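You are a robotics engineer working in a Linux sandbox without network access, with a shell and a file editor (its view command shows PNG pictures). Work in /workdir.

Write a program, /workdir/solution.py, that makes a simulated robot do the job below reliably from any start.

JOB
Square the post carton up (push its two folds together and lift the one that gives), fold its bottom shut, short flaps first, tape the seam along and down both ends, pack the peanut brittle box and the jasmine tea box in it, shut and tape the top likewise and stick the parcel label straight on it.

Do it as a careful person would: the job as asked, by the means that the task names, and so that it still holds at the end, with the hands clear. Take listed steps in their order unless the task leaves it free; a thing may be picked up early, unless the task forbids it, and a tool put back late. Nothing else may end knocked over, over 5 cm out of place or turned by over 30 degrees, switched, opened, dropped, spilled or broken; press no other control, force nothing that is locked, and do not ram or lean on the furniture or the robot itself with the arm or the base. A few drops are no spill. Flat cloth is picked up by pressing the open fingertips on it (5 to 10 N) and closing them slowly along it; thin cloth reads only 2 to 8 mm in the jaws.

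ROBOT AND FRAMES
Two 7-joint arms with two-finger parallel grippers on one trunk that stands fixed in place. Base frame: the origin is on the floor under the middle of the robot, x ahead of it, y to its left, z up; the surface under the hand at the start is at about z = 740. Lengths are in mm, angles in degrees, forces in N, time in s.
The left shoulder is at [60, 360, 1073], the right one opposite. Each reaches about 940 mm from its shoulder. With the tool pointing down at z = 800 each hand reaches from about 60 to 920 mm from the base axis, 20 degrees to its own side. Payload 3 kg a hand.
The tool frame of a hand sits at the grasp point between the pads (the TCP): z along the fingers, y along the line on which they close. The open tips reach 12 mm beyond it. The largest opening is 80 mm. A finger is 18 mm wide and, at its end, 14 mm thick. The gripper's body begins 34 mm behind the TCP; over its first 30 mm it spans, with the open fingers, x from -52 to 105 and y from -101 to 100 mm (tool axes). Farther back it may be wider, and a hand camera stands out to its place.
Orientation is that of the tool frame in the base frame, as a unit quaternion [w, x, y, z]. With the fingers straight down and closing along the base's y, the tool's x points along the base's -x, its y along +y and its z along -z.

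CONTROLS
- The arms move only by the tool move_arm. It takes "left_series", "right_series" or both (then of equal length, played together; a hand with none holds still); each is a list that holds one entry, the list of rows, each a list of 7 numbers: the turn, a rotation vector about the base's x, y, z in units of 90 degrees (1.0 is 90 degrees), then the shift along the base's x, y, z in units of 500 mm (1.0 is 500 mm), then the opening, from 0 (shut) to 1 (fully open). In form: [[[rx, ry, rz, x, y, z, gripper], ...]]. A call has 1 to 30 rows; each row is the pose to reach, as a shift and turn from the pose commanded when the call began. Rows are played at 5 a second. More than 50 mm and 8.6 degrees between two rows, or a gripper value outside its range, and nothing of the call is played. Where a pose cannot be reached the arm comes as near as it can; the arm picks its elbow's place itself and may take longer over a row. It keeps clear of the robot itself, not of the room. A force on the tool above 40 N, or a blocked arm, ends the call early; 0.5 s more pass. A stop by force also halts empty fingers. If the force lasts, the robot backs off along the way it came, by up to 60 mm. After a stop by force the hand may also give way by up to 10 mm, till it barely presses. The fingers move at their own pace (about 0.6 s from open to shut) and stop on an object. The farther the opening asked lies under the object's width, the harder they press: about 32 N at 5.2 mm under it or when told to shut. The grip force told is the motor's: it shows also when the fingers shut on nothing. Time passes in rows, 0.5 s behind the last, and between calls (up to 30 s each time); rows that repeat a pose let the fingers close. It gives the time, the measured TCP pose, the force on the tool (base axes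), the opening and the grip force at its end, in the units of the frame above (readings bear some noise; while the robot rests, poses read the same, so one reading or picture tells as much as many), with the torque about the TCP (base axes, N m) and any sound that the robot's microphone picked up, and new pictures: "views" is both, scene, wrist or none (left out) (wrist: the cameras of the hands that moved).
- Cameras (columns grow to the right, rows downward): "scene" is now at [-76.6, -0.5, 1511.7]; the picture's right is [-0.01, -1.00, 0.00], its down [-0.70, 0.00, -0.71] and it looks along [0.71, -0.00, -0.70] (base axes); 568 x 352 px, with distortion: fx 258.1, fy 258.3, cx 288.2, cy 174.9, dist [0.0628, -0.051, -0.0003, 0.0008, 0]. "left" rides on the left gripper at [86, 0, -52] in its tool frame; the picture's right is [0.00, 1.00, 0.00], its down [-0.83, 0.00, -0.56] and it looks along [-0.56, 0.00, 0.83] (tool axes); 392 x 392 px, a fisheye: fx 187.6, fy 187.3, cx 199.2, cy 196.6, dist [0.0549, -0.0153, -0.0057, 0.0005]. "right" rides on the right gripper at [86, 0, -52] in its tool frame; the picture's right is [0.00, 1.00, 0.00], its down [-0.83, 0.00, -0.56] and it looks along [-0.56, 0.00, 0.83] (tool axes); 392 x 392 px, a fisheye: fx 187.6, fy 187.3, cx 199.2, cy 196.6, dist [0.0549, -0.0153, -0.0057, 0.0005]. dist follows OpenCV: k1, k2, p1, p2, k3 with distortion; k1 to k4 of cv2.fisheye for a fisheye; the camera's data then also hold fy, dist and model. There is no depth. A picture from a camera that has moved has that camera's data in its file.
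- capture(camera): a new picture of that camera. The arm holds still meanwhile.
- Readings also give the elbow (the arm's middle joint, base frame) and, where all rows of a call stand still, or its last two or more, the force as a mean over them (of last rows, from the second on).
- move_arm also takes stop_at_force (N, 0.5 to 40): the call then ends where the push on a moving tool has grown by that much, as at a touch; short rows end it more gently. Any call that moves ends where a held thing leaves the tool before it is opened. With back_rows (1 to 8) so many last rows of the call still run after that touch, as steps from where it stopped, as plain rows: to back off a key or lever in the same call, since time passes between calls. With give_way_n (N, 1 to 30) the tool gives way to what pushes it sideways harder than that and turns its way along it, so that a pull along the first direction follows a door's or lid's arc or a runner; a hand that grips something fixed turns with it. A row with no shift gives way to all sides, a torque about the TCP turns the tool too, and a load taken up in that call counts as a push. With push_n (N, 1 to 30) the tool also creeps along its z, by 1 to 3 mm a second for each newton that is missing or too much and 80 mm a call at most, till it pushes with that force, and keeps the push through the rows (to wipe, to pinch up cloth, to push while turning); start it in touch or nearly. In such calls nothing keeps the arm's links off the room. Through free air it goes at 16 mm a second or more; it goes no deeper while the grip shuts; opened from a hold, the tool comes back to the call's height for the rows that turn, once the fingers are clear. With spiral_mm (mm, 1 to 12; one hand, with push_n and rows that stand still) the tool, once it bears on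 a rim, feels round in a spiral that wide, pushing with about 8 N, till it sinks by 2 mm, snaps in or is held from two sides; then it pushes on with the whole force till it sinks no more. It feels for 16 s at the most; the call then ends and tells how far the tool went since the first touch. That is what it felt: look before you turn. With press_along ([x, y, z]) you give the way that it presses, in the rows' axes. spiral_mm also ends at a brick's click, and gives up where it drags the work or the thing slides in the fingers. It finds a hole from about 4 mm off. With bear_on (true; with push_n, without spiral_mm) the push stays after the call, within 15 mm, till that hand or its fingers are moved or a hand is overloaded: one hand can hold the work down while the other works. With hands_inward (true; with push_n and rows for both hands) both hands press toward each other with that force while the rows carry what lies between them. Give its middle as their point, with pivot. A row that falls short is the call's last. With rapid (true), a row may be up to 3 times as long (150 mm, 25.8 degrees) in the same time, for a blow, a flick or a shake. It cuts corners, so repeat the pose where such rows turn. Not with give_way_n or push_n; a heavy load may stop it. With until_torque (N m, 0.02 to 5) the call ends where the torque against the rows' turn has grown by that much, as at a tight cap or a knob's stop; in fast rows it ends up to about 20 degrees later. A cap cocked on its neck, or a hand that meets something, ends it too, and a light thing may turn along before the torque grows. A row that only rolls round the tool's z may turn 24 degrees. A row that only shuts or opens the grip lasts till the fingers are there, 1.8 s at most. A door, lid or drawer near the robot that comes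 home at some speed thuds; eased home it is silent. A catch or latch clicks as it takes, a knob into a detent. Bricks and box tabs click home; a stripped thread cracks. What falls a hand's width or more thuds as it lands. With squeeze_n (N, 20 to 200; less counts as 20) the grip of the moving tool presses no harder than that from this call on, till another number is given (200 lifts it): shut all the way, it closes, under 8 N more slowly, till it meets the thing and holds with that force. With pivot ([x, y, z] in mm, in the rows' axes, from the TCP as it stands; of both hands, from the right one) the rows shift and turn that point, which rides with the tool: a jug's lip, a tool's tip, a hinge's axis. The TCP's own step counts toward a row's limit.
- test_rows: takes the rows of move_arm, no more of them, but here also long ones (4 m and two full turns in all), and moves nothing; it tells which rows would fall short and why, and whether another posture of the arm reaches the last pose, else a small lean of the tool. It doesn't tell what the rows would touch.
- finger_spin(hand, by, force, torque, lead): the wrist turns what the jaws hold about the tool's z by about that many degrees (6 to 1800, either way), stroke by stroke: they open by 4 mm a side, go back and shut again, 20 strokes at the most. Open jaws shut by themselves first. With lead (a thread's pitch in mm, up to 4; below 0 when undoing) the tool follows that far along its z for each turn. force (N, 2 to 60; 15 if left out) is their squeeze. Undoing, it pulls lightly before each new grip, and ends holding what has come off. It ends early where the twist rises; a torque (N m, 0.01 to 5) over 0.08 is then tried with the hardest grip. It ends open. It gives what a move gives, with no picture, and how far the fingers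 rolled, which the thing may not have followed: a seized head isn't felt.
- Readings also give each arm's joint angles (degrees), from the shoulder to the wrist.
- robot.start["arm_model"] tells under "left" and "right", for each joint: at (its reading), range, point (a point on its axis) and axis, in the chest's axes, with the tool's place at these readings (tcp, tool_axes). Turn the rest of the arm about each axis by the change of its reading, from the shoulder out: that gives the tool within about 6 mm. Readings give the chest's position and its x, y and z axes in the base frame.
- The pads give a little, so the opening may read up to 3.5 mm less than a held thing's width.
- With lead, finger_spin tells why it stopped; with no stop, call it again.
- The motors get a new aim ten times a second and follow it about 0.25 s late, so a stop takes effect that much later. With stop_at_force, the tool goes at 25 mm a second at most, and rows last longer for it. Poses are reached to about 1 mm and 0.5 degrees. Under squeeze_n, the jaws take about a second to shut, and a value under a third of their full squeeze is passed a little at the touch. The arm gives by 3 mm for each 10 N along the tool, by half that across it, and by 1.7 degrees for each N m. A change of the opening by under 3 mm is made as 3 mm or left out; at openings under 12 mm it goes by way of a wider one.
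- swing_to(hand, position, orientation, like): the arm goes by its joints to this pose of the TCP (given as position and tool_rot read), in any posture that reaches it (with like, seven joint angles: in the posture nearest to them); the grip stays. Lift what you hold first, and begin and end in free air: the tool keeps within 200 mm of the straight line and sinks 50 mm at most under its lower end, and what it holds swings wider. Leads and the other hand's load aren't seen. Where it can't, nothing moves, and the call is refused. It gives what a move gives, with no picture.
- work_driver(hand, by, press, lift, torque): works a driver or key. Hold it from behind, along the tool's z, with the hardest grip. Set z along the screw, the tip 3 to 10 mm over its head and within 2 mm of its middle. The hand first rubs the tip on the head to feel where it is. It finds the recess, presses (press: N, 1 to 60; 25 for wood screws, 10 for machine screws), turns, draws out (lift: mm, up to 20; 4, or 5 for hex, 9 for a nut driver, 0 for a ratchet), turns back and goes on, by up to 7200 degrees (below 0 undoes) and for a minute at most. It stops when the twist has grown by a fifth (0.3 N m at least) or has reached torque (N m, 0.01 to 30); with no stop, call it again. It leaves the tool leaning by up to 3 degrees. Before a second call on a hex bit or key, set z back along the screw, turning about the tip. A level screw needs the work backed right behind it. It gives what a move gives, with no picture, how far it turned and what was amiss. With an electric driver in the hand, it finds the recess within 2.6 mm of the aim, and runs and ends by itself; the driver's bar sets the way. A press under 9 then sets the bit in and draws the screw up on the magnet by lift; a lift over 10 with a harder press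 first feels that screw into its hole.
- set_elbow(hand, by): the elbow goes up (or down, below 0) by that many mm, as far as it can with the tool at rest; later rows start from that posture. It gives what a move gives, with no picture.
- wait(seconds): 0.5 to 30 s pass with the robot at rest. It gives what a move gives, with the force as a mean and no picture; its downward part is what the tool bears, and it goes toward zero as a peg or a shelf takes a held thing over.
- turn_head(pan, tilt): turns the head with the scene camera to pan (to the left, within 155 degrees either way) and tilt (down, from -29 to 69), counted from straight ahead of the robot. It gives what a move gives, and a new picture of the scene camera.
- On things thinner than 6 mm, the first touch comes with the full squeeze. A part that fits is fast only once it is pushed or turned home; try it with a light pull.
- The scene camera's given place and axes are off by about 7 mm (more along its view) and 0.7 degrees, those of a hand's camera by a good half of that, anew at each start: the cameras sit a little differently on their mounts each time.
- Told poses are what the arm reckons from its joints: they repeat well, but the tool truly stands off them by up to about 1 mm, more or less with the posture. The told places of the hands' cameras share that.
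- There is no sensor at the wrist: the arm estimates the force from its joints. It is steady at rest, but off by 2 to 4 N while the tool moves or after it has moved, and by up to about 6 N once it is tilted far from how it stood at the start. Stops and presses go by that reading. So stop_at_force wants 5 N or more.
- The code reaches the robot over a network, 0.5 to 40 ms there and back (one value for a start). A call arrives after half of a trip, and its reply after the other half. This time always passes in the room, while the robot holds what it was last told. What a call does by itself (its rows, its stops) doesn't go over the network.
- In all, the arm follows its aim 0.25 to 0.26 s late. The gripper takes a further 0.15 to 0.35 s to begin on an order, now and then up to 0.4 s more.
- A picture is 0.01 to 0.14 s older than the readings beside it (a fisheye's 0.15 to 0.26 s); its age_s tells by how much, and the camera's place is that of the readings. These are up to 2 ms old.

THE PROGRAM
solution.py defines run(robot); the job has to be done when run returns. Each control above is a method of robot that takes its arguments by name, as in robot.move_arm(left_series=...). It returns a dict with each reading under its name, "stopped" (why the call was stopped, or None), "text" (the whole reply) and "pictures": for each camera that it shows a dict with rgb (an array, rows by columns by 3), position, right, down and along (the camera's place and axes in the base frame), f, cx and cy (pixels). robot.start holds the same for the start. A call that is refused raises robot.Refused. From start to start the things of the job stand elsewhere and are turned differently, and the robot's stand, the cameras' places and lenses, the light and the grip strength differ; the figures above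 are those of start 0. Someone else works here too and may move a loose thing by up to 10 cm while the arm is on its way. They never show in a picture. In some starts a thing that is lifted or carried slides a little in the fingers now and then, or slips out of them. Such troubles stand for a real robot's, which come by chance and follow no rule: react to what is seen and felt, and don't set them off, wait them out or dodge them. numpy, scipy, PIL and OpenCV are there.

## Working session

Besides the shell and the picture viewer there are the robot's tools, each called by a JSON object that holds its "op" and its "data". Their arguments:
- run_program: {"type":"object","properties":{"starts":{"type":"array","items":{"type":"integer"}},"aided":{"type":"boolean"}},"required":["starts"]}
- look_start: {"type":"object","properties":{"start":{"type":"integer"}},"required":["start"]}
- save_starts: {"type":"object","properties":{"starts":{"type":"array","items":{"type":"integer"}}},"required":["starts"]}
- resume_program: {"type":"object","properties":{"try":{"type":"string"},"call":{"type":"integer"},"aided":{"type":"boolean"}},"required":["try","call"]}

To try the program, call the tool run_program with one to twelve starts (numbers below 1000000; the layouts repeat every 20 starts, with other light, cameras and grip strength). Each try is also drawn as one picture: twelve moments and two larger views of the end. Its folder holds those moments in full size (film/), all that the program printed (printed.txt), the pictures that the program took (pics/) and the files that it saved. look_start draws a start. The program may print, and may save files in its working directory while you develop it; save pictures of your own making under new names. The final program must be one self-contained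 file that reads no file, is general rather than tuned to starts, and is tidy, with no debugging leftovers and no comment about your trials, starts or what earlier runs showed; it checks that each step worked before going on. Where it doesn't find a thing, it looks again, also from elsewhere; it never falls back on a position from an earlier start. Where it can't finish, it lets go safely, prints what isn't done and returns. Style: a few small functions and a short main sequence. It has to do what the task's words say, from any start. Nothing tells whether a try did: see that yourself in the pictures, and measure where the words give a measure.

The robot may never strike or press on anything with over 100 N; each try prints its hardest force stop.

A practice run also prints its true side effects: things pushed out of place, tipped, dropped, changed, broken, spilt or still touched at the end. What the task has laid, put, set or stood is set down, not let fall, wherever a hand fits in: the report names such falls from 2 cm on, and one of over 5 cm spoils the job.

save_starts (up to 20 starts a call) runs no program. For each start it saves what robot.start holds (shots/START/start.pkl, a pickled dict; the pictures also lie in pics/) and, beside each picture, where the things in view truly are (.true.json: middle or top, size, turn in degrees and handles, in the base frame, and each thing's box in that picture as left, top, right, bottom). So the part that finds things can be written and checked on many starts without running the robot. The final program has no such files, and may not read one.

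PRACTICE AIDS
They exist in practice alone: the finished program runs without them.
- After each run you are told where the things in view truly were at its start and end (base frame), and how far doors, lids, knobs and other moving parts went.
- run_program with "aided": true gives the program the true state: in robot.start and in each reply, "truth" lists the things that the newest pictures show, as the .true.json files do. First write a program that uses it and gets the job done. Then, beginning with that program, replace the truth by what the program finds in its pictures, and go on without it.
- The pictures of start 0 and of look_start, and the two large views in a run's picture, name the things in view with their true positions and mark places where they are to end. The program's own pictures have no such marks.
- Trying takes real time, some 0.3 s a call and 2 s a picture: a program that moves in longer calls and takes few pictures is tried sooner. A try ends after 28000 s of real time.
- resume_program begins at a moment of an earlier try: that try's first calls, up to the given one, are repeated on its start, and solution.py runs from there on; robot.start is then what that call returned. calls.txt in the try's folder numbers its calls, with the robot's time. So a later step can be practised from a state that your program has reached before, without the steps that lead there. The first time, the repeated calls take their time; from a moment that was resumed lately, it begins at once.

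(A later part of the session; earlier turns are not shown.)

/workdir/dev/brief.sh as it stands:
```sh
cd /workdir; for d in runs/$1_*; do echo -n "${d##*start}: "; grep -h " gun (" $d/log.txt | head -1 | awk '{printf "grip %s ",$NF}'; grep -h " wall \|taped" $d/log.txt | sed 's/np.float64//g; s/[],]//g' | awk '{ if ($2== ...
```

{"op": "run_program", "data": {"starts": [222,223,224,225,226,227,228,229,230,231,232,233], "aided": true}}

```text
start 222: the program ran to its end; ended at 1341 s after 664 calls; force stops 0; side effects: none; picture: runs/129_start222/film.png
truly, at the start (base frame, mm): post carton middle [592.0, -225.0, 742.0], turned -90.0 degrees; peanut brittle box middle [471.0, -29.0, 758.0], turned 86.0 degrees; post carton inside top [547.0, -225.0, 818.0], turned -90.0 degrees; jasmine tea box middle [509.0, 124.0, 760.0], turned -20.0 degrees; parcel label middle [667.0, 30.0, 815.0], turned -90.0 degrees; label feeder middle [693.0, 30.0, 777.0], turned -90.0 degrees; post carton back wall middle [592.0, -375.0, 751.0], turned to 178.0 degrees (shut 90.0, open 0.0); post carton back bottom flap middle [503.0, -375.0, 751.0], turned to 0.0 degrees (shut 90.0, open 0.0); post carton back top flap middle [681.0, -375.0, 751.0], turned to 0.0 degrees (shut 90.0, open 0.0); post carton front bottom flap middle [503.0, -225.0, 742.0], turned to 0.0 degrees (shut 90.0, open 0.0); post carton left wall middle [592.0, -190.0, 748.0], turned to 2.0 degrees (shut 90.0, open 0.0); red tape gun middle [601.0, -636.0, 769.0], turned 10.0 degrees; post carton front top flap middle [681.0, -225.0, 742.0], turned to 0.0 degrees (shut 90.0, open 0.0); post carton left bottom flap middle [507.0, -190.0, 748.0], turned to 0.0 degrees (shut 90.0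, open 0.0); post carton left top flap middle [677.0, -190.0, 748.0], turned to 0.0 degrees (shut 90.0, open 0.0); leaflet middle [941.0, -300.0, 873.0], turned -90.0 degrees
truly, at the end (base frame, mm): post carton middle [624.0, -313.0, 792.0], turned -172.0 degrees; parcel label middle [607.0, -208.0, 845.0], turned -81.0 degrees; red tape gun middle [602.0, -636.0, 769.0], turned 10.0 degrees; post carton right top flap middle [540.0, -247.0, 839.0], turned to 89.8 degrees (shut 90.0, open 0.0)
truly, parts that move: post carton back wall turns from 90 (shut) to 0 (open) degrees: 178 at the start, 46.5 to 178 on the way, 90.3 at the end; post carton back bottom flap turns from 90 (shut) to 0 (open) degrees: 0 at the start, -2.1 to 90.3 on the way, 90 at the end; post carton back top flap turns from 90 (shut) to 0 (open) degrees: 0 at the start, -59.1 to 90.3 on the way, 90.1 at the end; post carton front bottom flap turns from 90 (shut) to 0 (open) degrees: 0 at the start, -0.9 to 90.3 on the way, 90 at the end; post carton left wall turns from 90 (shut) to 0 (open) degrees: 2 at the start, 2 to 133.5 on the way, 89.7 at the end; post carton front top flap turns from 90 (shut) to 0 (open) degrees: 0 at the start, -62.5 to 90.3 on the way, 90.1 at the end; post carton left bottom flap turns from 90 (shut) to 0 (open) degrees: 0 at the start, -0.1 to 118.5 on the way, 89.7 at the end; post carton left top flap turns from 90 (shut) to 0 (open) degrees: 0 at the start, 0 to 122.1 on the way, 89.8 at the end
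#285 Backing off: the peanut brittle box is not between the fingers
#496 Backing off: stopped in row 24 (right hand): the held thing left the tool; the commanded pose is now the measured one
#664 DONE 1341.2

start 223: the program ran to its end; ended at 1122 s after 555 calls; force stops 0; side effects: none; picture: runs/129_start223/film.png
truly, at the start (base frame, mm): post carton middle [612.0, -150.0, 742.0], turned -78.0 degrees; peanut brittle box middle [528.0, 64.0, 758.0], turned -20.0 degrees; post carton inside top [568.0, -160.0, 818.0], turned -78.0 degrees; jasmine tea box middle [608.0, 281.0, 760.0], turned -131.0 degrees; parcel label middle [679.0, 101.0, 815.0], turned -113.0 degrees; post carton back wall middle [644.0, -297.0, 751.0], turned to 178.0 degrees (shut 90.0, open 0.0); post carton back bottom flap middle [557.0, -316.0, 751.0], turned to 0.0 degrees (shut 90.0, open 0.0); post carton back top flap middle [730.0, -278.0, 751.0], turned to 0.0 degrees (shut 90.0, open 0.0); label feeder middle [703.0, 91.0, 777.0], turned -113.0 degrees; post carton front bottom flap middle [525.0, -169.0, 742.0], turned to 0.0 degrees (shut 90.0, open 0.0); post carton left wall middle [604.0, -116.0, 748.0], turned to 2.0 degrees (shut 90.0, open 0.0); post carton left bottom flap middle [521.0, -134.0, 748.0], turned to 0.0 degrees (shut 90.0, open 0.0); post carton front top flap middle [699.0, -131.0, 742.0], turned to 0.0 degrees (shut 90.0, open 0.0); post carton left top flap middle [687.0, -98.0, 748.0], turned to 0.0 degrees (shut 90.0, open 0.0); red tape gun middle [640.0, -573.0, 769.0], turned 0.0 degrees; leaflet middle [953.0, -247.0, 873.0], turned -90.0 degrees
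truly, at the end (base frame, mm): post carton middle [607.0, -315.0, 792.0], turned -174.0 degrees; parcel label middle [595.0, -212.0, 845.0], turned -84.0 degrees; post carton right top flap middle [525.0, -247.0, 839.0], turned to 89.8 degrees (shut 90.0, open 0.0)
truly, parts that move: post carton back wall turns from 90 (shut) to 0 (open) degrees: 178 at the start, 46.9 to 178 on the way, 90.2 at the end; post carton back bottom flap turns from 90 (shut) to 0 (open) degrees: 0 at the start, -2.1 to 90.3 on the way, 90 at the end; post carton back top flap turns from 90 (shut) to 0 (open) degrees: 0 at the start, -60.1 to 90.3 on the way, 90.1 at the end; post carton front bottom flap turns from 90 (shut) to 0 (open) degrees: 0 at the start, -1.5 to 90.3 on the way, 90 at the end; post carton left wall turns from 90 (shut) to 0 (open) degrees: 2 at the start, 2 to 133.1 on the way, 89.8 at the end; post carton left bottom flap turns from 90 (shut) to 0 (open) degrees: 0 at the start, 0 to 121.1 on the way, 89.7 at the end; post carton front top flap turns from 90 (shut) to 0 (open) degrees: 0 at the start, -62.2 to 90.3 on the way, 90.1 at the end; post carton left top flap turns from 90 (shut) to 0 (open) degrees: 0 at the start, 0 to 122.8 on the way, 89.8 at the end
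#555 DONE 1122.3

start 224: the program ran to its end; ended at 1100 s after 551 calls; force stops 0; side effects: none; picture: runs/129_start224/film.png
truly, at the start (base frame, mm): post carton middle [548.0, -118.0, 742.0], turned -86.0 degrees; peanut brittle box middle [529.0, 107.0, 758.0], turned -19.0 degrees; post carton inside top [503.0, -120.0, 818.0], turned -86.0 degrees; jasmine tea box middle [497.0, 265.0, 760.0], turned 174.0 degrees; parcel label middle [656.0, 145.0, 815.0], turned -103.0 degrees; post carton back top flap middle [646.0, -262.0, 751.0], turned to 0.0 degrees (shut 90.0, open 0.0); post carton back wall middle [557.0, -267.0, 751.0], turned to 178.0 degrees (shut 90.0, open 0.0); label feeder middle [682.0, 139.0, 777.0], turned -103.0 degrees; post carton front top flap middle [636.0, -112.0, 742.0], turned to 0.0 degrees (shut 90.0, open 0.0); post carton left top flap middle [630.0, -77.0, 748.0], turned to 0.0 degrees (shut 90.0, open 0.0); post carton back bottom flap middle [469.0, -273.0, 751.0], turned to 0.0 degrees (shut 90.0, open 0.0); post carton left wall middle [546.0, -83.0, 748.0], turned to 2.0 degrees (shut 90.0, open 0.0); post carton front bottom flap middle [459.0, -123.0, 742.0], turned to 0.0 degrees (shut 90.0, open 0.0); post carton left bottom flap middle [461.0, -88.0, 748.0], turned to 0.0 degrees (shut 90.0, open 0.0); leaflet middle [906.0, -162.0, 873.0], turned -88.0 degrees; red tape gun middle [538.0, -517.0, 769.0], turned 21.0 degrees
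truly, at the end (base frame, mm): post carton middle [616.0, -312.0, 792.0], turned -173.0 degrees; parcel label middle [605.0, -208.0, 845.0], turned -83.0 degrees; red tape gun middle [538.0, -517.0, 769.0], turned 21.0 degrees; post carton right top flap middle [533.0, -245.0, 839.0], turned to 89.8 degrees (shut 90.0, open 0.0)
truly, parts that move: post carton back top flap turns from 90 (shut) to 0 (open) degrees: 0 at the start, -60.3 to 90.3 on the way, 90.2 at the end; post carton back wall turns from 90 (shut) to 0 (open) degrees: 178 at the start, 46.7 to 178 on the way, 90.2 at the end; post carton front top flap turns from 90 (shut) to 0 (open) degrees: 0 at the start, -62 to 90.3 on the way, 90.1 at the end; post carton left top flap turns from 90 (shut) to 0 (open) degrees: 0 at the start, 0 to 123.2 on the way, 89.8 at the end; post carton back bottom flap turns from 90 (shut) to 0 (open) degrees: 0 at the start, -2.2 to 90.3 on the way, 90 at the end; post carton left wall turns from 90 (shut) to 0 (open) degrees: 2 at the start, 2 to 133.3 on the way, 89.8 at the end; post carton front bottom flap turns from 90 (shut) to 0 (open) degrees: 0 at the start, -1.5 to 90.3 on the way, 90 at the end; post carton left bottom flap turns from 90 (shut) to 0 (open) degrees: 0 at the start, 0 to 124.5 on the way, 89.7 at the end
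#551 DONE 1099.8

start 225: the program ran to its end; ended at 1132 s after 558 calls; force stops 0; side effects: none; picture: runs/129_start225/film.png
truly, at the start (base frame, mm): peanut brittle box middle [559.0, 74.0, 758.0], turned 162.0 degrees; post carton inside top [613.0, -98.0, 818.0], turned -98.0 degrees; jasmine tea box middle [543.0, 230.0, 760.0], turned -156.0 degrees; parcel label middle [752.0, 164.0, 815.0], turned -112.0 degrees; post carton back bottom flap middle [549.0, -241.0, 751.0], turned to 0.0 degrees (shut 90.0, open 0.0); post carton back wall middle [638.0, -253.0, 751.0], turned to 178.0 degrees (shut 90.0, open 0.0); post carton front bottom flap middle [569.0, -92.0, 742.0], turned to 0.0 degrees (shut 90.0, open 0.0); post carton left bottom flap middle [578.0, -58.0, 748.0], turned to 0.0 degrees (shut 90.0, open 0.0); post carton back top flap middle [726.0, -264.0, 751.0], turned to 0.0 degrees (shut 90.0, open 0.0); post carton left wall middle [662.0, -69.0, 748.0], turned to 2.0 degrees (shut 90.0, open 0.0); post carton left top flap middle [746.0, -81.0, 748.0], turned to 0.0 degrees (shut 90.0, open 0.0); label feeder middle [776.0, 154.0, 777.0], turned -112.0 degrees
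truly, at the end (base frame, mm): post carton middle [611.0, -311.0, 792.0], turned -173.0 degrees; parcel label middle [599.0, -207.0, 845.0], turned -83.0 degrees; post carton right top flap middle [529.0, -243.0, 839.0], turned to 89.8 degrees (shut 90.0, open 0.0)
truly, parts that move: post carton back bottom flap turns from 90 (shut) to 0 (open) degrees: 0 at the start, -2.1 to 90.3 on the way, 90 at the end; post carton back wall turns from 90 (shut) to 0 (open) degrees: 178 at the start, 46.9 to 178 on the way, 90.3 at the end; post carton front bottom flap turns from 90 (shut) to 0 (open) degrees: 0 at the start, -1.5 to 90.3 on the way, 90 at the end; post carton left bottom flap turns from 90 (shut) to 0 (open) degrees: 0 at the start, 0 to 121 on the way, 89.7 at the end; post carton back top flap turns from 90 (shut) to 0 (open) degrees: 0 at the start, -61.2 to 90.3 on the way, 90.1 at the end; post carton left wall turns from 90 (shut) to 0 (open) degrees: 2 at the start, 2 to 133.1 on the way, 89.7 at the end; post carton left top flap turns from 90 (shut) to 0 (open) degrees: 0 at the start, 0 to 122 on the way, 89.8 at the end; post carton front top flap turns from 90 (shut) to 0 (open) degrees: 0 at the start, -61.4 to 90.3 on the way, 90.1 at the end
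#558 DONE 1132.3

start 226: the program ran to its end; ended at 1122 s after 571 calls; force stops 0; side effects: none; picture: runs/129_start226/film.png
truly, at the start (base frame, mm): post carton middle [653.0, -251.0, 742.0], turned -78.0 degrees; peanut brittle box middle [489.0, -53.0, 758.0], turned -86.0 degrees; post carton inside top [609.0, -260.0, 818.0], turned -78.0 degrees; jasmine tea box middle [535.0, 158.0, 760.0], turned -99.0 degrees; parcel label middle [639.0, 20.0, 815.0], turned -89.0 degrees; post carton back bottom flap middle [597.0, -416.0, 751.0], turned to 0.0 degrees (shut 90.0, open 0.0); post carton front bottom flap middle [566.0, -269.0, 742.0], turned to 0.0 degrees (shut 90.0, open 0.0); post carton back wall middle [684.0, -398.0, 751.0], turned to 178.0 degrees (shut 90.0, open 0.0); post carton left bottom flap middle [563.0, -234.0, 748.0], turned to 0.0 degrees (shut 90.0, open 0.0); label feeder middle [665.0, 21.0, 777.0], turned -89.0 degrees; post carton left wall middle [646.0, -217.0, 748.0], turned to 2.0 degrees (shut 90.0, open 0.0); post carton back top flap middle [771.0, -380.0, 751.0], turned to 0.0 degrees (shut 90.0, open 0.0); post carton front top flap middle [740.0, -233.0, 742.0], turned to 0.0 degrees (shut 90.0, open 0.0); post carton left top flap middle [729.0, -199.0, 748.0], turned to 0.0 degrees (shut 90.0, open 0.0); red tape gun middle [701.0, -674.0, 769.0], turned 29.0 degrees
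truly, at the end (base frame, mm): post carton middle [614.0, -314.0, 792.0], turned -174.0 degrees; parcel label middle [609.0, -207.0, 845.0], turned -84.0 degrees; post carton right top flap middle [533.0, -245.0, 839.0], turned to 89.8 degrees (shut 90.0, open 0.0)
truly, parts that move: post carton back bottom flap turns from 90 (shut) to 0 (open) degrees: 0 at the start, -2.1 to 90.3 on the way, 90 at the end; post carton front bottom flap turns from 90 (shut) to 0 (open) degrees: 0 at the start, -1.5 to 90.3 on the way, 90 at the end; post carton back wall turns from 90 (shut) to 0 (open) degrees: 178 at the start, 46.8 to 178 on the way, 90.2 at the end; post carton left bottom flap turns from 90 (shut) to 0 (open) degrees: 0 at the start, 0 to 121.3 on the way, 89.7 at the end; post carton left wall turns from 90 (shut) to 0 (open) degrees: 2 at the start, 2 to 133.2 on the way, 89.8 at the end; post carton back top flap turns from 90 (shut) to 0 (open) degrees: 0 at the start, -60.6 to 90.3 on the way, 90.1 at the end; post carton front top flap turns from 90 (shut) to 0 (open) degrees: 0 at the start, -62.8 to 90.3 on the way, 90.1 at the end; post carton left top flap turns from 90 (shut) to 0 (open) degrees: 0 at the start, 0 to 123.1 on the way, 89.8 at the end
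#571 DONE 1121.9

start 227: the program ran to its end; ended at 1082 s after 646 calls; force stops 0; side effects: pc label is still touched; picture: runs/129_start227/film.png
truly, at the start (base frame, mm): post carton middle [584.0, -109.0, 742.0], turned -74.0 degrees; peanut brittle box middle [597.0, 151.0, 758.0], turned -131.0 degrees; post carton inside top [541.0, -121.0, 818.0], turned -74.0 degrees; jasmine tea box middle [573.0, 309.0, 760.0], turned 90.0 degrees; parcel label middle [772.0, 175.0, 815.0], turned -118.0 degrees; post carton back wall middle [624.0, -253.0, 751.0], turned to 178.0 degrees (shut 90.0, open 0.0); post carton left wall middle [575.0, -75.0, 748.0], turned to 2.0 degrees (shut 90.0, open 0.0); post carton back bottom flap middle [539.0, -277.0, 751.0], turned to 0.0 degrees (shut 90.0, open 0.0); post carton back top flap middle [710.0, -230.0, 751.0], turned to 0.0 degrees (shut 90.0, open 0.0); post carton front bottom flap middle [499.0, -133.0, 742.0], turned to 0.0 degrees (shut 90.0, open 0.0); post carton front top flap middle [670.0, -85.0, 742.0], turned to 0.0 degrees (shut 90.0, open 0.0); post carton left bottom flap middle [493.0, -98.0, 748.0], turned to 0.0 degrees (shut 90.0, open 0.0); post carton left top flap middle [657.0, -52.0, 748.0], turned to 0.0 degrees (shut 90.0, open 0.0); label feeder middle [795.0, 163.0, 777.0], turned -118.0 degrees; red tape gun middle [705.0, -451.0, 769.0], turned 7.0 degrees
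truly, at the end (base frame, mm): post carton middle [606.0, -312.0, 792.0], turned -172.0 degrees; parcel label middle [453.0, 330.0, 1154.0], turned -91.0 degrees; post carton right top flap middle [522.0, -246.0, 839.0], turned to 90.0 degrees (shut 90.0, open 0.0)
truly, parts that move: post carton back wall turns from 90 (shut) to 0 (open) degrees: 178 at the start, 46.8 to 178 on the way, 90.2 at the end; post carton left wall turns from 90 (shut) to 0 (open) degrees: 2 at the start, 2 to 133.2 on the way, 89.8 at the end; post carton back bottom flap turns from 90 (shut) to 0 (open) degrees: 0 at the start, -2.1 to 90.3 on the way, 90 at the end; post carton back top flap turns from 90 (shut) to 0 (open) degrees: 0 at the start, -61.7 to 90.3 on the way, 90.3 at the end; post carton front bottom flap turns from 90 (shut) to 0 (open) degrees: 0 at the start, -1.5 to 90.3 on the way, 90 at the end; post carton front top flap turns from 90 (shut) to 0 (open) degrees: 0 at the start, -61.7 to 90.3 on the way, 90.2 at the end; post carton left bottom flap turns from 90 (shut) to 0 (open) degrees: 0 at the start, 0 to 122.9 on the way, 89.7 at the end; post carton left top flap turns from 90 (shut) to 0 (open) degrees: 0 at the start, 0 to 124 on the way, 90 at the end
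#531 Backing off: the left hand finds no way
#550 Backing off: the left hand finds no way
#566 Backing off: the left hand finds no way
#582 Backing off: the left hand finds no way
#598 Backing off: the left hand finds no way
#614 Backing off: the left hand finds no way
#630 Backing off: the left hand finds no way
#646 Backing off: the left hand finds no way
#646 NOT DONE take the label

start 228: the program ran to its end; ended at 1321 s after 681 calls; force stops 1, the hardest at 40 N; side effects: none; picture: runs/129_start228/film.png
truly, at the start (base frame, mm): post carton middle [569.0, -179.0, 742.0], turned -102.0 degrees; peanut brittle box middle [481.0, 60.0, 758.0], turned -27.0 degrees; post carton inside top [526.0, -170.0, 818.0], turned -102.0 degrees; jasmine tea box middle [609.0, 204.0, 760.0], turned -36.0 degrees; parcel label middle [742.0, 23.0, 815.0], turned -89.0 degrees; post carton back bottom flap middle [451.0, -307.0, 751.0], turned to 0.0 degrees (shut 90.0, open 0.0); label feeder middle [768.0, 23.0, 777.0], turned -89.0 degrees; post carton back wall middle [538.0, -325.0, 751.0], turned to 178.0 degrees (shut 90.0, open 0.0); post carton front bottom flap middle [483.0, -160.0, 742.0], turned to 0.0 degrees (shut 90.0, open 0.0); post carton left bottom flap middle [494.0, -127.0, 748.0], turned to 0.0 degrees (shut 90.0, open 0.0); post carton back top flap middle [625.0, -344.0, 751.0], turned to 0.0 degrees (shut 90.0, open 0.0); post carton left wall middle [577.0, -144.0, 748.0], turned to 2.0 degrees (shut 90.0, open 0.0); post carton front top flap middle [656.0, -197.0, 742.0], turned to 0.0 degrees (shut 90.0, open 0.0); post carton left top flap middle [660.0, -162.0, 748.0], turned to 0.0 degrees (shut 90.0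, open 0.0)
truly, at the end (base frame, mm): post carton middle [617.0, -314.0, 792.0], turned -172.0 degrees; parcel label middle [601.0, -209.0, 845.0], turned -82.0 degrees; post carton right top flap middle [534.0, -248.0, 839.0], turned to 89.8 degrees (shut 90.0, open 0.0)
truly, parts that move: post carton back bottom flap turns from 90 (shut) to 0 (open) degrees: 0 at the start, -2.1 to 90.3 on the way, 90 at the end; post carton back wall turns from 90 (shut) to 0 (open) degrees: 178 at the start, 46.8 to 178 on the way, 90.2 at the end; post carton front bottom flap turns from 90 (shut) to 0 (open) degrees: 0 at the start, -1.5 to 90.3 on the way, 90 at the end; post carton left bottom flap turns from 90 (shut) to 0 (open) degrees: 0 at the start, 0 to 119.8 on the way, 89.7 at the end; post carton back top flap turns from 90 (shut) to 0 (open) degrees: 0 at the start, -61.8 to 90.3 on the way, 90.1 at the end; post carton left wall turns from 90 (shut) to 0 (open) degrees: 2 at the start, 2 to 133.2 on the way, 89.8 at the end; post carton front top flap turns from 90 (shut) to 0 (open) degrees: 0 at the start, -62.7 to 90.3 on the way, 90.1 at the end; post carton left top flap turns from 90 (shut) to 0 (open) degrees: 0 at the start, 0 to 123 on the way, 89.8 at the end
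#314 Backing off: the jasmine tea box is not between the fingers
#462 Backing off: stopped in row 16 (right hand): the force on the tool passed its limit at 40 N (the readings are from after the stop); the commanded pose is now the measured one
#513 Backing off: stopped in row 10 (right hand): the held thing left the tool; the commanded pose is now the measured one
#681 DONE 1321.3

start 229: the program ran to its end; ended at 1456 s after 725 calls; force stops 2, the hardest at 40 N; side effects: none; picture: runs/129_start229/film.png
truly, at the start (base frame, mm): post carton middle [569.0, -109.0, 742.0], turned -100.0 degrees; peanut brittle box middle [418.0, 150.0, 758.0], turned 177.0 degrees; post carton inside top [525.0, -101.0, 818.0], turned -100.0 degrees; jasmine tea box middle [502.0, 292.0, 760.0], turned -157.0 degrees; parcel label middle [584.0, 135.0, 815.0], turned -94.0 degrees; post carton back top flap middle [630.0, -272.0, 751.0], turned to 0.0 degrees (shut 90.0, open 0.0); post carton back wall middle [542.0, -256.0, 751.0], turned to 178.0 degrees (shut 90.0, open 0.0); leaflet middle [824.0, -150.0, 873.0], turned -92.0 degrees; post carton front top flap middle [656.0, -125.0, 742.0], turned to 0.0 degrees (shut 90.0, open 0.0); label feeder middle [609.0, 134.0, 777.0], turned -94.0 degrees; post carton left top flap middle [659.0, -90.0, 748.0], turned to 0.0 degrees (shut 90.0, open 0.0); post carton back bottom flap middle [455.0, -241.0, 751.0], turned to 0.0 degrees (shut 90.0, open 0.0); post carton left wall middle [575.0, -74.0, 748.0], turned to 2.0 degrees (shut 90.0, open 0.0); red tape gun middle [499.0, -435.0, 769.0], turned -6.0 degrees; post carton front bottom flap middle [482.0, -93.0, 742.0], turned to 0.0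 degrees (shut 90.0, open 0.0); post carton left bottom flap middle [492.0, -59.0, 748.0], turned to 0.0 degrees (shut 90.0, open 0.0)
truly, at the end (base frame, mm): post carton middle [561.0, -290.0, 792.0], turned -168.0 degrees; parcel label middle [542.0, -187.0, 845.0], turned -79.0 degrees; red tape gun middle [500.0, -434.0, 769.0], turned -7.0 degrees; post carton right top flap middle [473.0, -229.0, 839.0], turned to 89.8 degrees (shut 90.0, open 0.0); post carton front top flap middle [553.0, -252.0, 843.0], turned to 90.2 degrees (shut 90.0, open 0.0)
truly, parts that move: post carton back top flap turns from 90 (shut) to 0 (open) degrees: 0 at the start, -61.2 to 90.3 on the way, 90.2 at the end; post carton back wall turns from 90 (shut) to 0 (open) degrees: 178 at the start, 46.8 to 178 on the way, 90.3 at the end; post carton front top flap turns from 90 (shut) to 0 (open) degrees: 0 at the start, -63.3 to 90.3 on the way, 90.2 at the end; post carton left top flap turns from 90 (shut) to 0 (open) degrees: 0 at the start, -0.1 to 123.3 on the way, 89.8 at the end; post carton back bottom flap turns from 90 (shut) to 0 (open) degrees: 0 at the start, -2.1 to 90.3 on the way, 90 at the end; post carton left wall turns from 90 (shut) to 0 (open) degrees: 2 at the start, 2 to 133.2 on the way, 89.7 at the end; post carton front bottom flap turns from 90 (shut) to 0 (open) degrees: 0 at the start, -1.5 to 90.3 on the way, 90 at the end; post carton left bottom flap turns from 90 (shut) to 0 (open) degrees: 0 at the start, 0 to 122.6 on the way, 89.7 at the end
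#461 Backing off: a pose is out of reach
#510 Backing off: a pose is out of reach
#559 Backing off: a pose is out of reach
#725 DONE 1456.2

start 230: the program ran to its end; ended at 1119 s after 566 calls; force stops 0; side effects: none; picture: runs/129_start230/film.png
truly, at the start (base frame, mm): post carton middle [528.0, -133.0, 742.0], turned -62.0 degrees; peanut brittle box middle [540.0, 50.0, 758.0], turned 6.0 degrees; post carton inside top [489.0, -154.0, 818.0], turned -62.0 degrees; jasmine tea box middle [542.0, 150.0, 760.0], turned 55.0 degrees; parcel label middle [688.0, 23.0, 815.0], turned -94.0 degrees; post carton front bottom flap middle [450.0, -175.0, 742.0], turned to 0.0 degrees (shut 90.0, open 0.0); post carton left bottom flap middle [437.0, -142.0, 748.0], turned to 0.0 degrees (shut 90.0, open 0.0); post carton back bottom flap middle [521.0, -307.0, 751.0], turned to 0.0 degrees (shut 90.0, open 0.0); post carton left wall middle [511.0, -102.0, 748.0], turned to 2.0 degrees (shut 90.0, open 0.0); post carton back wall middle [599.0, -264.0, 751.0], turned to 178.0 degrees (shut 90.0, open 0.0); post carton left top flap middle [586.0, -61.0, 748.0], turned to 0.0 degrees (shut 90.0, open 0.0); post carton front top flap middle [606.0, -90.0, 742.0], turned to 0.0 degrees (shut 90.0, open 0.0); post carton back top flap middle [678.0, -222.0, 751.0], turned to 0.0 degrees (shut 90.0, open 0.0); label feeder middle [713.0, 21.0, 777.0], turned -94.0 degrees
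truly, at the end (base frame, mm): post carton middle [613.0, -314.0, 792.0], turned -174.0 degrees; parcel label middle [604.0, -210.0, 845.0], turned -83.0 degrees; red tape gun middle [614.0, -558.0, 769.0], turned 0.0 degrees; post carton right top flap middle [531.0, -246.0, 839.0], turned to 89.8 degrees (shut 90.0, open 0.0)
truly, parts that move: post carton front bottom flap turns from 90 (shut) to 0 (open) degrees: 0 at the start, -1.5 to 90.3 on the way, 90 at the end; post carton left bottom flap turns from 90 (shut) to 0 (open) degrees: 0 at the start, 0 to 122.5 on the way, 89.7 at the end; post carton back bottom flap turns from 90 (shut) to 0 (open) degrees: 0 at the start, -2.1 to 90.3 on the way, 90 at the end; post carton left wall turns from 90 (shut) to 0 (open) degrees: 2 at the start, 2 to 132.9 on the way, 89.7 at the end; post carton back wall turns from 90 (shut) to 0 (open) degrees: 178 at the start, 47.1 to 178 on the way, 90.3 at the end; post carton left top flap turns from 90 (shut) to 0 (open) degrees: 0 at the start, 0 to 124.3 on the way, 89.8 at the end; post carton front top flap turns from 90 (shut) to 0 (open) degrees: 0 at the start, -62.9 to 90.3 on the way, 90.2 at the end; post carton back top flap turns from 90 (shut) to 0 (open) degrees: 0 at the start, -60.5 to 90.3 on the way, 90.2 at the end
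#566 DONE 1118.7

start 231: the program ran to its end; ended at 1096 s after 555 calls; force stops 0; side effects: none; picture: runs/129_start231/film.png
truly, at the start (base frame, mm): post carton middle [679.0, -215.0, 742.0], turned -108.0 degrees; peanut brittle box middle [585.0, -10.0, 758.0], turned 75.0 degrees; post carton inside top [637.0, -201.0, 818.0], turned -108.0 degrees; jasmine tea box middle [627.0, 165.0, 760.0], turned -163.0 degrees; parcel label middle [783.0, 34.0, 815.0], turned -75.0 degrees; post carton back bottom flap middle [548.0, -330.0, 751.0], turned to 0.0 degrees (shut 90.0, open 0.0); post carton back wall middle [632.0, -358.0, 751.0], turned to 178.0 degrees (shut 90.0, open 0.0); post carton front bottom flap middle [595.0, -188.0, 742.0], turned to 0.0 degrees (shut 90.0, open 0.0); post carton back top flap middle [717.0, -386.0, 751.0], turned to 0.0 degrees (shut 90.0, open 0.0); post carton left bottom flap middle [610.0, -155.0, 748.0], turned to 0.0 degrees (shut 90.0, open 0.0); post carton left wall middle [690.0, -182.0, 748.0], turned to 2.0 degrees (shut 90.0, open 0.0); post carton left top flap middle [771.0, -209.0, 748.0], turned to 0.0 degrees (shut 90.0, open 0.0); label feeder middle [808.0, 41.0, 777.0], turned -75.0 degrees
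truly, at the end (base frame, mm): post carton middle [631.0, -315.0, 792.0], turned -173.0 degrees; parcel label middle [619.0, -212.0, 845.0], turned -83.0 degrees
truly, parts that move: post carton back bottom flap turns from 90 (shut) to 0 (open) degrees: 0 at the start, -2.1 to 90.3 on the way, 90 at the end; post carton back wall turns from 90 (shut) to 0 (open) degrees: 178 at the start, 47.1 to 178 on the way, 90.2 at the end; post carton front bottom flap turns from 90 (shut) to 0 (open) degrees: 0 at the start, -1.5 to 90.3 on the way, 90 at the end; post carton back top flap turns from 90 (shut) to 0 (open) degrees: 0 at the start, -61.1 to 90.3 on the way, 90.2 at the end; post carton left bottom flap turns from 90 (shut) to 0 (open) degrees: 0 at the start, 0 to 120.2 on the way, 89.7 at the end; post carton left wall turns from 90 (shut) to 0 (open) degrees: 2 at the start, 2 to 132.9 on the way, 89.8 at the end; post carton left top flap turns from 90 (shut) to 0 (open) degrees: 0 at the start, 0 to 124.2 on the way, 89.8 at the end; post carton right bottom flap turns from 90 (shut) to 0 (open) degrees: -0 at the start, -0 to 122.1 on the way, 89.7 at the end
#555 DONE 1095.7

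start 232: the program ran to its end; ended at 1104 s after 557 calls; force stops 0; side effects: none; picture: runs/129_start232/film.png
truly, at the start (base frame, mm): post carton middle [607.0, -178.0, 742.0], turned -95.0 degrees; peanut brittle box middle [595.0, 42.0, 758.0], turned 167.0 degrees; post carton inside top [563.0, -174.0, 818.0], turned -95.0 degrees; jasmine tea box middle [639.0, 143.0, 760.0], turned 43.0 degrees; parcel label middle [785.0, 123.0, 815.0], turned -80.0 degrees; post carton back bottom flap middle [506.0, -319.0, 751.0], turned to 0.0 degrees (shut 90.0, open 0.0); label feeder middle [811.0, 128.0, 777.0], turned -80.0 degrees; post carton back wall middle [594.0, -327.0, 751.0], turned to 178.0 degrees (shut 90.0, open 0.0); post carton back top flap middle [683.0, -335.0, 751.0], turned to 0.0 degrees (shut 90.0, open 0.0); post carton front bottom flap middle [519.0, -170.0, 742.0], turned to 0.0 degrees (shut 90.0, open 0.0); post carton left bottom flap middle [526.0, -135.0, 748.0], turned to 0.0 degrees (shut 90.0, open 0.0); post carton left wall middle [610.0, -143.0, 748.0], turned to 2.0 degrees (shut 90.0, open 0.0); post carton front top flap middle [696.0, -186.0, 742.0], turned to 0.0 degrees (shut 90.0, open 0.0); post carton left top flap middle [695.0, -150.0, 748.0], turned to 0.0 degrees (shut 90.0, open 0.0); red tape gun middle [682.0, -541.0, 769.0], turned 23.0 degrees
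truly, at the end (base frame, mm): post carton middle [610.0, -312.0, 792.0], turned -174.0 degrees; parcel label middle [598.0, -206.0, 845.0], turned -84.0 degrees; post carton right top flap middle [528.0, -244.0, 839.0], turned to 89.8 degrees (shut 90.0, open 0.0)
truly, parts that move: post carton back bottom flap turns from 90 (shut) to 0 (open) degrees: 0 at the start, -2.1 to 90.3 on the way, 90 at the end; post carton back wall turns from 90 (shut) to 0 (open) degrees: 178 at the start, 47.2 to 178 on the way, 90.2 at the end; post carton back top flap turns from 90 (shut) to 0 (open) degrees: 0 at the start, -60.5 to 90.3 on the way, 90.1 at the end; post carton front bottom flap turns from 90 (shut) to 0 (open) degrees: 0 at the start, -1.5 to 90.3 on the way, 90 at the end; post carton left bottom flap turns from 90 (shut) to 0 (open) degrees: 0 at the start, 0 to 120.7 on the way, 89.7 at the end; post carton left wall turns from 90 (shut) to 0 (open) degrees: 2 at the start, 2 to 132.8 on the way, 89.8 at the end; post carton front top flap turns from 90 (shut) to 0 (open) degrees: 0 at the start, -62.6 to 90.3 on the way, 90.1 at the end; post carton left top flap turns from 90 (shut) to 0 (open) degrees: 0 at the start, 0 to 123.2 on the way, 89.8 at the end
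#557 DONE 1104.4

start 233: the program ran to its end; ended at 1177 s after 593 calls; force stops 0; side effects: none; picture: runs/129_start233/film.png
truly, at the start (base frame, mm): post carton middle [616.0, -299.0, 742.0], turned -87.0 degrees; peanut brittle box middle [540.0, -73.0, 758.0], turned -21.0 degrees; post carton inside top [571.0, -302.0, 818.0], turned -87.0 degrees; jasmine tea box middle [554.0, 116.0, 760.0], turned -18.0 degrees; parcel label middle [695.0, -13.0, 815.0], turned -69.0 degrees; post carton left bottom flap middle [529.0, -269.0, 748.0], turned to 0.0 degrees (shut 90.0, open 0.0); post carton front bottom flap middle [527.0, -304.0, 742.0], turned to 0.0 degrees (shut 90.0, open 0.0); post carton back bottom flap middle [536.0, -454.0, 751.0], turned to 0.0 degrees (shut 90.0, open 0.0); post carton left wall middle [614.0, -264.0, 748.0], turned to 2.0 degrees (shut 90.0, open 0.0); label feeder middle [719.0, -4.0, 777.0], turned -69.0 degrees; post carton back wall middle [625.0, -449.0, 751.0], turned to 178.0 degrees (shut 90.0, open 0.0); post carton left top flap middle [699.0, -259.0, 748.0], turned to 0.0 degrees (shut 90.0, open 0.0); post carton front top flap middle [705.0, -294.0, 742.0], turned to 0.0 degrees (shut 90.0, open 0.0); post carton back top flap middle [713.0, -444.0, 751.0], turned to 0.0 degrees (shut 90.0, open 0.0)
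truly, at the end (base frame, mm): post carton middle [613.0, -313.0, 792.0], turned -174.0 degrees; parcel label middle [599.0, -209.0, 845.0], turned -84.0 degrees; red tape gun middle [614.0, -665.0, 769.0], turned 27.0 degrees; post carton right top flap middle [531.0, -244.0, 839.0], turned to 89.8 degrees (shut 90.0, open 0.0)
truly, parts that move: post carton left bottom flap turns from 90 (shut) to 0 (open) degrees: 0 at the start, 0 to 123 on the way, 89.7 at the end; post carton front bottom flap turns from 90 (shut) to 0 (open) degrees: 0 at the start, -1.5 to 90.3 on the way, 90 at the end; post carton back bottom flap turns from 90 (shut) to 0 (open) degrees: 0 at the start, -2.1 to 90.3 on the way, 90 at the end; post carton left wall turns from 90 (shut) to 0 (open) degrees: 2 at the start, 2 to 132.8 on the way, 89.7 at the end; post carton back wall turns from 90 (shut) to 0 (open) degrees: 178 at the start, 47.2 to 178 on the way, 90.3 at the end; post carton left top flap turns from 90 (shut) to 0 (open) degrees: 0 at the start, -0.1 to 123.6 on the way, 89.8 at the end; post carton front top flap turns from 90 (shut) to 0 (open) degrees: 0 at the start, -62 to 90.3 on the way, 90.1 at the end; post carton back top flap turns from 90 (shut) to 0 (open) degrees: 0 at the start, -60.7 to 90.3 on the way, 90.1 at the end
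#297 Backing off: stopped in row 6 (left hand): the force on the tool changed by as much as was asked; the commanded pose now lies on the row's line, as far along as the tool got
#593 DONE 1176.8
```

```bash
cd /workdir; sh dev/brief.sh 129; grep -h ' sq ' runs/129_*/log.txt | awk '{printf "%s ",$3 $4; if($3==10) print $(NF-2),$(NF-1),$NF}'; echo; tail -22 runs/129_start227/log.txt | head -9 | cut -c1-200; awk '$1>=505 && $1<=550' runs/129_start227/joints.txt | sed 's/ R \[.*w[0-9.]* / /' | cut -c1-150
```

```text
222: grip 35.5 w-126 t1.47 t1.52 w-125 w-126 t1.38 t1.48 ((-1.0), (28.5), (1.3)) 
223: grip 19.9 w-125 t1.82 t1.00 w-126 t1.70 t1.56 ((-0.1), (26.5), (-0.1)) 
224: grip 35.2 w-124 t1.61 t1.75 w-125 t1.55 t1.57 ((1.3), (27.6), (-0.3)) 
225: grip 27.0 w-125 t2.05 t1.70 w-126 t1.49 t1.66 ((0.6), (28.3), (0.4)) 
226: grip 30.9 w-127 t2.14 t1.56 w-126 t1.65 t1.65 ((6.1), (30.5), (-0.2)) 
227: grip 42.0 w-126 t1.87 t1.54 w-126 t1.38 t1.51 
228: grip 43.2 w-127 t1.73 t1.54 w-125 t1.53 t1.57 ((-1.6), (28.9), (0.0)) stop@462 
229: grip 27.0 w-132 t1.88 t1.60 w-126 t1.78 t1.53 ((2.8), (27.3), (0.3)) stop@512 stop@561 
230: grip 31.0 w-125 t1.72 t1.68 w-126 t1.63 t1.60 ((2.1), (29.4), (1.0)) 
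231: grip 39.0 w-125 t1.88 t1.53 w-125 t1.76 t1.67 ((-0.2), (27.6), (0.2)) 
232: grip 19.9 w-126 t1.91 t1.49 w-125 t1.37 t1.65 ((-0.6), (29.9), (-0.3)) 
233: grip 38.6 w-124 t1.68 t1.69 w-124 t1.41 t1.64 ((-2.5), (28.3), (-0.0)) 
5[58, 6[14, 9[9, 10[72, [-0.5, -6.2, 8.4]
5[61, 6[18, 9[11, 10[72, [-2.0, -3.5, 7.1]
5[61, 6[14, 9[10, 10[73, [-1.4, -5.1, 9.7]
5[61, 6[14, 9[11, 10[73, [0.8, -7.7, 9.5]
5[58, 6[14, 9[11, 10[72, [-1.7, -8.2, 8.8]
5[58, 6[14, 9[10, 10[72, [-0.3, -6.3, 7.6]
5[58, 6[14, 9[11, 10[72, [-0.7, -6.4, 6.3]
5[61, 6[15, 9[11, 10[72, [-1.3, -5.9, 6.6]
5[58, 6[14, 9[11, 10[72, [1.0, -4.1, 8.7]
5[58, 6[14, 9[11, 10[72, [-0.3, -4.3, 6.2]
5[61, 6[15, 9[11, 10[73, [-2.3, -6.4, 7.1]
5[58, 6[15, 9[11, 10[72, [-1.3, -5.0, 6.1]

#462 wall -126.02720316553182
#468 gun (array([-33.2,  17.3,   0.7]), 0) 21.9 42.4
#479   see card fish [ 595.1 -237.5    8.1   90.5   90.    90.    90.    89.9] 0.84 [[595.0, -236.0, -172.0], 90, 90, 90, 90]
#482 taped -1 [2.9, 2.89, 2.8, 2.66, 2.53, 2.25, 2.03, 1.5, 1.52, 1.38]
#485 taped 1 [3.03, 2.96, 2.89, 2.89, 2.7, 2.49, 2.19, 1.66, 1.53, 1.51]
#485 STEP 14 put the gun back
#489   see red fish [ 707.8 -623.2    6.6] 0.97 [ 706. -622.    7.]
#491   see red fish [ 707.7 -623.5    6.6] 0.95 [ 706. -622.    7.]
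#502   see red fish [ 707.  -452.9    6.7] 0.97 [ 706. -452.    7.]
506 move_arm L [24, 13, -10, 110, 3, 48, -2] [670, 200, 1019] F[1, 0, -1] w43.9  
507 swing_to L [-28, 32, 33, 107, -130, -8, 9] [688, 218, 941] F[0, -1, 0] w43.9  
508 move_arm L [-31, 50, 39, 102, -142, 2, 10] [702, 212, 831] F[0, -1, 0] w43.9  
509 move_arm L [-22, 51, 31, 94, -135, -1, 7] [733, 195, 832] F[-1, 0, 0] w43.9  
510 move_arm L [-25, 52, 35, 94, -137, 0, 8] [734, 195, 840] F[0, -1, 13] w0.2  
512 move_arm L [-21, 39, 28, 100, -129, -6, 7] [717, 204, 901] F[1, -1, 0] w0.2  
513 move_arm L [2, 28, 0, 95, -129, -22, 23] [717, 203, 1000] F[1, 1, -1] w0.2  
516 move_arm L [4, 25, 1, 82, -151, -32, 49] [717, 204, 1089] F[2, -1, 0] w0.2  
519 move_arm L [-109, 24, 124, 145, -152, 46, 37] [605, 245, 1117] F[1, 0, 0] w0.2  
522 move_arm L [-122, 42, 134, 158, -149, 46, 25] [529, 274, 1135] F[1, 0, 0] w0.2  
525 move_arm L [-132, 54, 140, 166, -146, 43, 18] [480, 292, 1146] F[0, 1, 0] w0.2  
528 move_arm L [-139, 63, 143, 171, -142, 38, 12] [447, 305, 1154] F[1, 0, 0] w0.2  
531 move_arm L [-150, 65, 152, 173, -140, 29, 15] [424, 313, 1160] F[2, 0, 0] w0.2  
532 wait L [-150, 65, 151, 173, -140, 29, 15] [424, 313, 1160] F[2, 0, 0] w0.2  
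533 move_arm L [-150, 65, 151, 173, -140, 30, 15] [424, 313, 1160] F[2, 0, 0] w0.2  
534 move_arm L [-150, 65, 151, 173, -140, 30, 15] [424, 313, 1160] F[2, 0, 0] w0.2  
535 swing_to L [-150, 65, 151, 173, -140, 30, 15] [424, 312, 1160] F[1, -1, 0] w0.2  
538 move_arm L [-158, 67, 157, 173, -140, 23, 19] [410, 318, 1163] F[1, 0, -1] w0.2  
541 move_arm L [-163, 68, 161, 173, -141, 18, 22] [401, 322, 1165] F[2, 2, 0] w0.2  
544 move_arm L [-163, 68, 161, 173, -141, 18, 22] [401, 322, 1165] F[2, 2, 0] w0.2  
547 move_arm L [-164, 69, 161, 173, -140, 18, 22] [400, 323, 1167] F[2, 2, 0] w0.2  
550 move_arm L [-163, 69, 160, 173, -141, 17, 22] [400, 324, 1167] F[1, 1, 0] w0.2  
```

```bash
cd /workdir; grep work runs/129_start229/log.txt | tail -1; awk '$1>=448 && $1<=466' runs/129_start229/joints.txt | sed 's/L \[[^R]* R/R/' | cut -c1-150; awk '$1>=555 && $1<=560 || $1>=604 && $1<=612' runs/129_start229/joints.txt | sed 's/L \[[^R]* R/R/' | cut -c1-150; echo; awk '$1>=455 && $1<=463' runs/129_start228/joints.txt | cut -c1-220; grep -E 'sag|wall|work' runs/129_start228/log.txt; echo; awk '$1>=292 && $1<=298' runs/129_start233/joints.txt | sed 's/ R \[.*w[0-9.]* / /' | cut -c1-150; grep -E '^#(29[0-9]|30[0-9]|31[0-9]) ' runs/129_start233/log.txt | cut -c1-140
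```

```text
#47 work {'bottom': (array([ 565., -240.,    0.]), np.float64(9.5)), 'top': (array([ 535., -220.,    0.]), np.float64(13.0))}
449 move_arm R [-20, 43, 19, 96, 69, 91, 34] [670, -188, 966] F[-4, 1, -6] w22.0  
451 move_arm R [-25, 27, 21, 112, 71, 94, 21] [603, -201, 1028] F[-2, 2, -3] w22.8  
452 move_arm R [-27, 20, 21, 123, 71, 96, 9] [549, -211, 1023] F[-1, 0, 0] w22.8  
453 move_arm R [-27, 20, 21, 123, 71, 96, 9] [549, -211, 1023] F[-3, 0, 1] w22.8  
454 move_arm R [-27, 20, 21, 123, 71, 96, 9] [549, -211, 1023] F[-3, 0, 1] w22.8  
455 swing_to R [-27, 20, 21, 123, 71, 96, 9] [549, -211, 1023] F[-4, 0, 2] w22.8  
456 move_arm R [-27, 20, 21, 123, 71, 96, 9] [549, -211, 1023] F[-4, 0, 2] w22.8  
457 move_arm R [-27, 20, 21, 123, 71, 96, 9] [549, -211, 1023] F[-3, 0, 2] w22.8  
458 move_arm R [-27, 20, 21, 123, 71, 96, 9] [549, -211, 1023] F[-4, 0, 1] w22.8  
459 move_arm R [-32, 5, 18, 147, 66, 100, -17] [408, -238, 1000] F[-3, 0, 1] w22.8  
460 move_arm R [-36, -2, 11, 165, 54, 100, -48] [274, -264, 964] F[-4, 3, -6] w22.0  
461 move_arm R [-42, 16, 12, 165, 47, 86, -84] [228, -273, 880] F[-3, 1, -5] w22.0  
462 wait R [-42, 16, 12, 165, 47, 86, -84] [228, -273, 880] F[-3, 1, -5] w22.0  
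463 move_arm R [-27, -29, -8, 173, 48, 111, -61] [230, -272, 1043] F[-5, 3, -13] w27.0 stopped in row 9 (right hand): the arm was blocked; the comm 
464 swing_to R [-33, -6, 1, 136, 0, 49, -23] [466, -616, 999] F[0, 0, -4] w22.0  
465 move_arm R [-32, 22, 0, 140, 0, 17, -25] [465, -617, 785] F[0, 0, -2] w22.0  
466 move_arm R [-32, 25, 0, 139, 0, 15, -25] [465, -617, 768] F[-1, 0, -3] w22.0 stopped in row 7 (right hand): the force on the tool changed 
555 move_arm R [-29, 20, 23, 122, 70, 95, 9] [550, -211, 1022] F[-3, 1, 1] w22.4  
556 move_arm R [-29, 20, 23, 122, 70, 95, 9] [549, -211, 1022] F[-2, 1, 0] w22.4  
557 move_arm R [-34, 5, 20, 146, 66, 100, -17] [408, -238, 1001] F[0, 1, 2] w22.4  
558 move_arm R [-38, -2, 13, 165, 54, 100, -48] [273, -264, 964] F[-4, 0, -5] w22.0  
559 move_arm R [-43, 16, 13, 165, 47, 86, -85] [228, -273, 880] F[-4, 1, -6] w22.0  
560 wait R [-43, 16, 13, 165, 47, 86, -85] [228, -273, 880] F[-4, 1, -6] w22.0  
604 move_arm R [-29, 20, 22, 123, 70, 95, 9] [548, -212, 1022] F[-4, 0, 0] w22.8  
605 move_arm R [-29, 20, 22, 123, 70, 95, 9] [548, -212, 1022] F[-4, 0, -1] w22.8  
606 move_arm R [-33, 5, 19, 147, 66, 100, -17] [408, -239, 1001] F[-3, 2, 0] w22.8  
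607 move_arm R [-38, -2, 12, 165, 54, 100, -47] [273, -265, 965] F[-2, 1, -5] w22.0  
608 move_arm R [-44, 16, 13, 165, 47, 86, -84] [228, -273, 880] F[-3, 0, -6] w22.0  
609 move_arm R [-43, 17, 14, 164, 48, 86, -83] [239, -271, 880] F[-4, 3, -5] w22.0 stopped in row 6 (right hand): the force on the tool changed 
610 move_arm R [-41, 24, 14, 160, 50, 83, -76] [253, -268, 856] F[-14, 0, -4] w22.0  
611 move_arm R [-36, 7, 17, 156, 60, 96, -22] [334, -253, 945] F[-5, 0, -5] w22.4  
612 move_arm R [-37, 4, 15, 161, 57, 97, -24] [301, -259, 944] F[-4, 0, -6] w22.4  

456 move_arm L [90, 59, -43, 86, -24, 30, 96] [527, -251, 858] F[-2, 0, 21] w39.7 R [-17, 40, -1, 98, 1, 41, -15] [697, -572, 818] F[1, 0, 0] w49.9  
457 move_arm L [90, 59, -43, 86, -24, 30, 96] [526, -251, 858] F[-2, 0, 21] w39.7 R [-17, 46, -1, 96, 1, 36, -15] [696, -572, 767] F[1, 0, 0] w49.9  
458 move_arm L [90, 59, -43, 86, -24, 30, 96] [527, -251, 858] F[-2, 1, 21] w39.7 R [-17, 46, -1, 96, 1, 37, -15] [696, -572, 768] F[2, 0, -1] w22.0  
460 move_arm L [90, 59, -43, 86, -24, 30, 96] [527, -251, 858] F[-2, 0, 21] w39.7 R [-36, 44, 13, 93, 59, 106, 32] [635, -407, 960] F[0, 0, -4] w22.0  
462 move_arm L [91, 59, -43, 86, -24, 30, 96] [526, -252, 861] F[-1, 0, 6] w40.0 R [-21, 47, 20, 82, 68, 91, 42] [736, -222, 1000] F[1, 0, 0] w22.0 stopped in row 16 (right hand): the force on the tool passed 
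463 wait L [91, 59, -43, 86, -24, 30, 96] [526, -252, 861] F[-1, 0, 6] w40.0 R [-21, 47, 20, 82, 68, 91, 41] [735, -222, 1000] F[1, 0, 0] w22.0  
#36 STEP 2 make room for the work
#36 work {'bottom': (array([ 595., -240.,    0.]), np.float64(7.0)), 'top': (array([ 595., -240.,    0.]), np.float64(7.0))}
#183 sag 39.285714285714285 0.0
#195 wall -126.55387529839216
#563 sag 37.93103448275862 0.10845820903284772
#577 wall -125.42406690868398

292 move_arm L [35, -7, 2, 136, 0, 52, 0] [432, 70, 1005] F[0, 0, 0] w80.1  
294 move_arm L [35, -7, 2, 136, 0, 52, 0] [432, 70, 1005] F[1, 0, 1] w72.0  
295 swing_to L [26, 11, 9, 114, 4, 74, 15] [467, 40, 989] F[1, 0, 1] w72.0  
296 move_arm L [27, 29, 8, 118, 1, 52, 15] [467, 41, 810] F[0, 0, 1] w72.0  
297 move_arm L [27, 31, 8, 117, 1, 50, 15] [468, 40, 790] F[0, 0, 4] w72.0 6 (left hand): the force on the tool changed  
298 wait L [27, 31, 8, 117, 1, 50, 15] [467, 41, 790] F[0, 0, 3] w72.0  
#293   see yellow fish [470.5  40.2 160.4] 1.00 [470.  39. -20.]
#297 Backing off: stopped in row 6 (left hand): the force on the tool changed by as much as was asked; the commanded pose now lies on the ro
#304   see card fish [ 594.8 -239.5   -3.7   89.9  -30.4  -31.1   -0.2   -0.2] 0.96 [[596.0, -240.0, 176.0], -30, -30, 0, 0]
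#306   see yellow fish [ 513.2 -351.3   -4.7] 0.16 [488. -40. -21.]
#308   see yellow fish [ 448.  -392.3   -3.9] 0.19 [488. -40. -21.]
#314   see yellow fish [489.9 -41.5 159.8] 1.00 [488. -40. -21.]
#316   see yellow fish [487.6 -37.2 160. ] 0.76 [488. -40. -21.]
```

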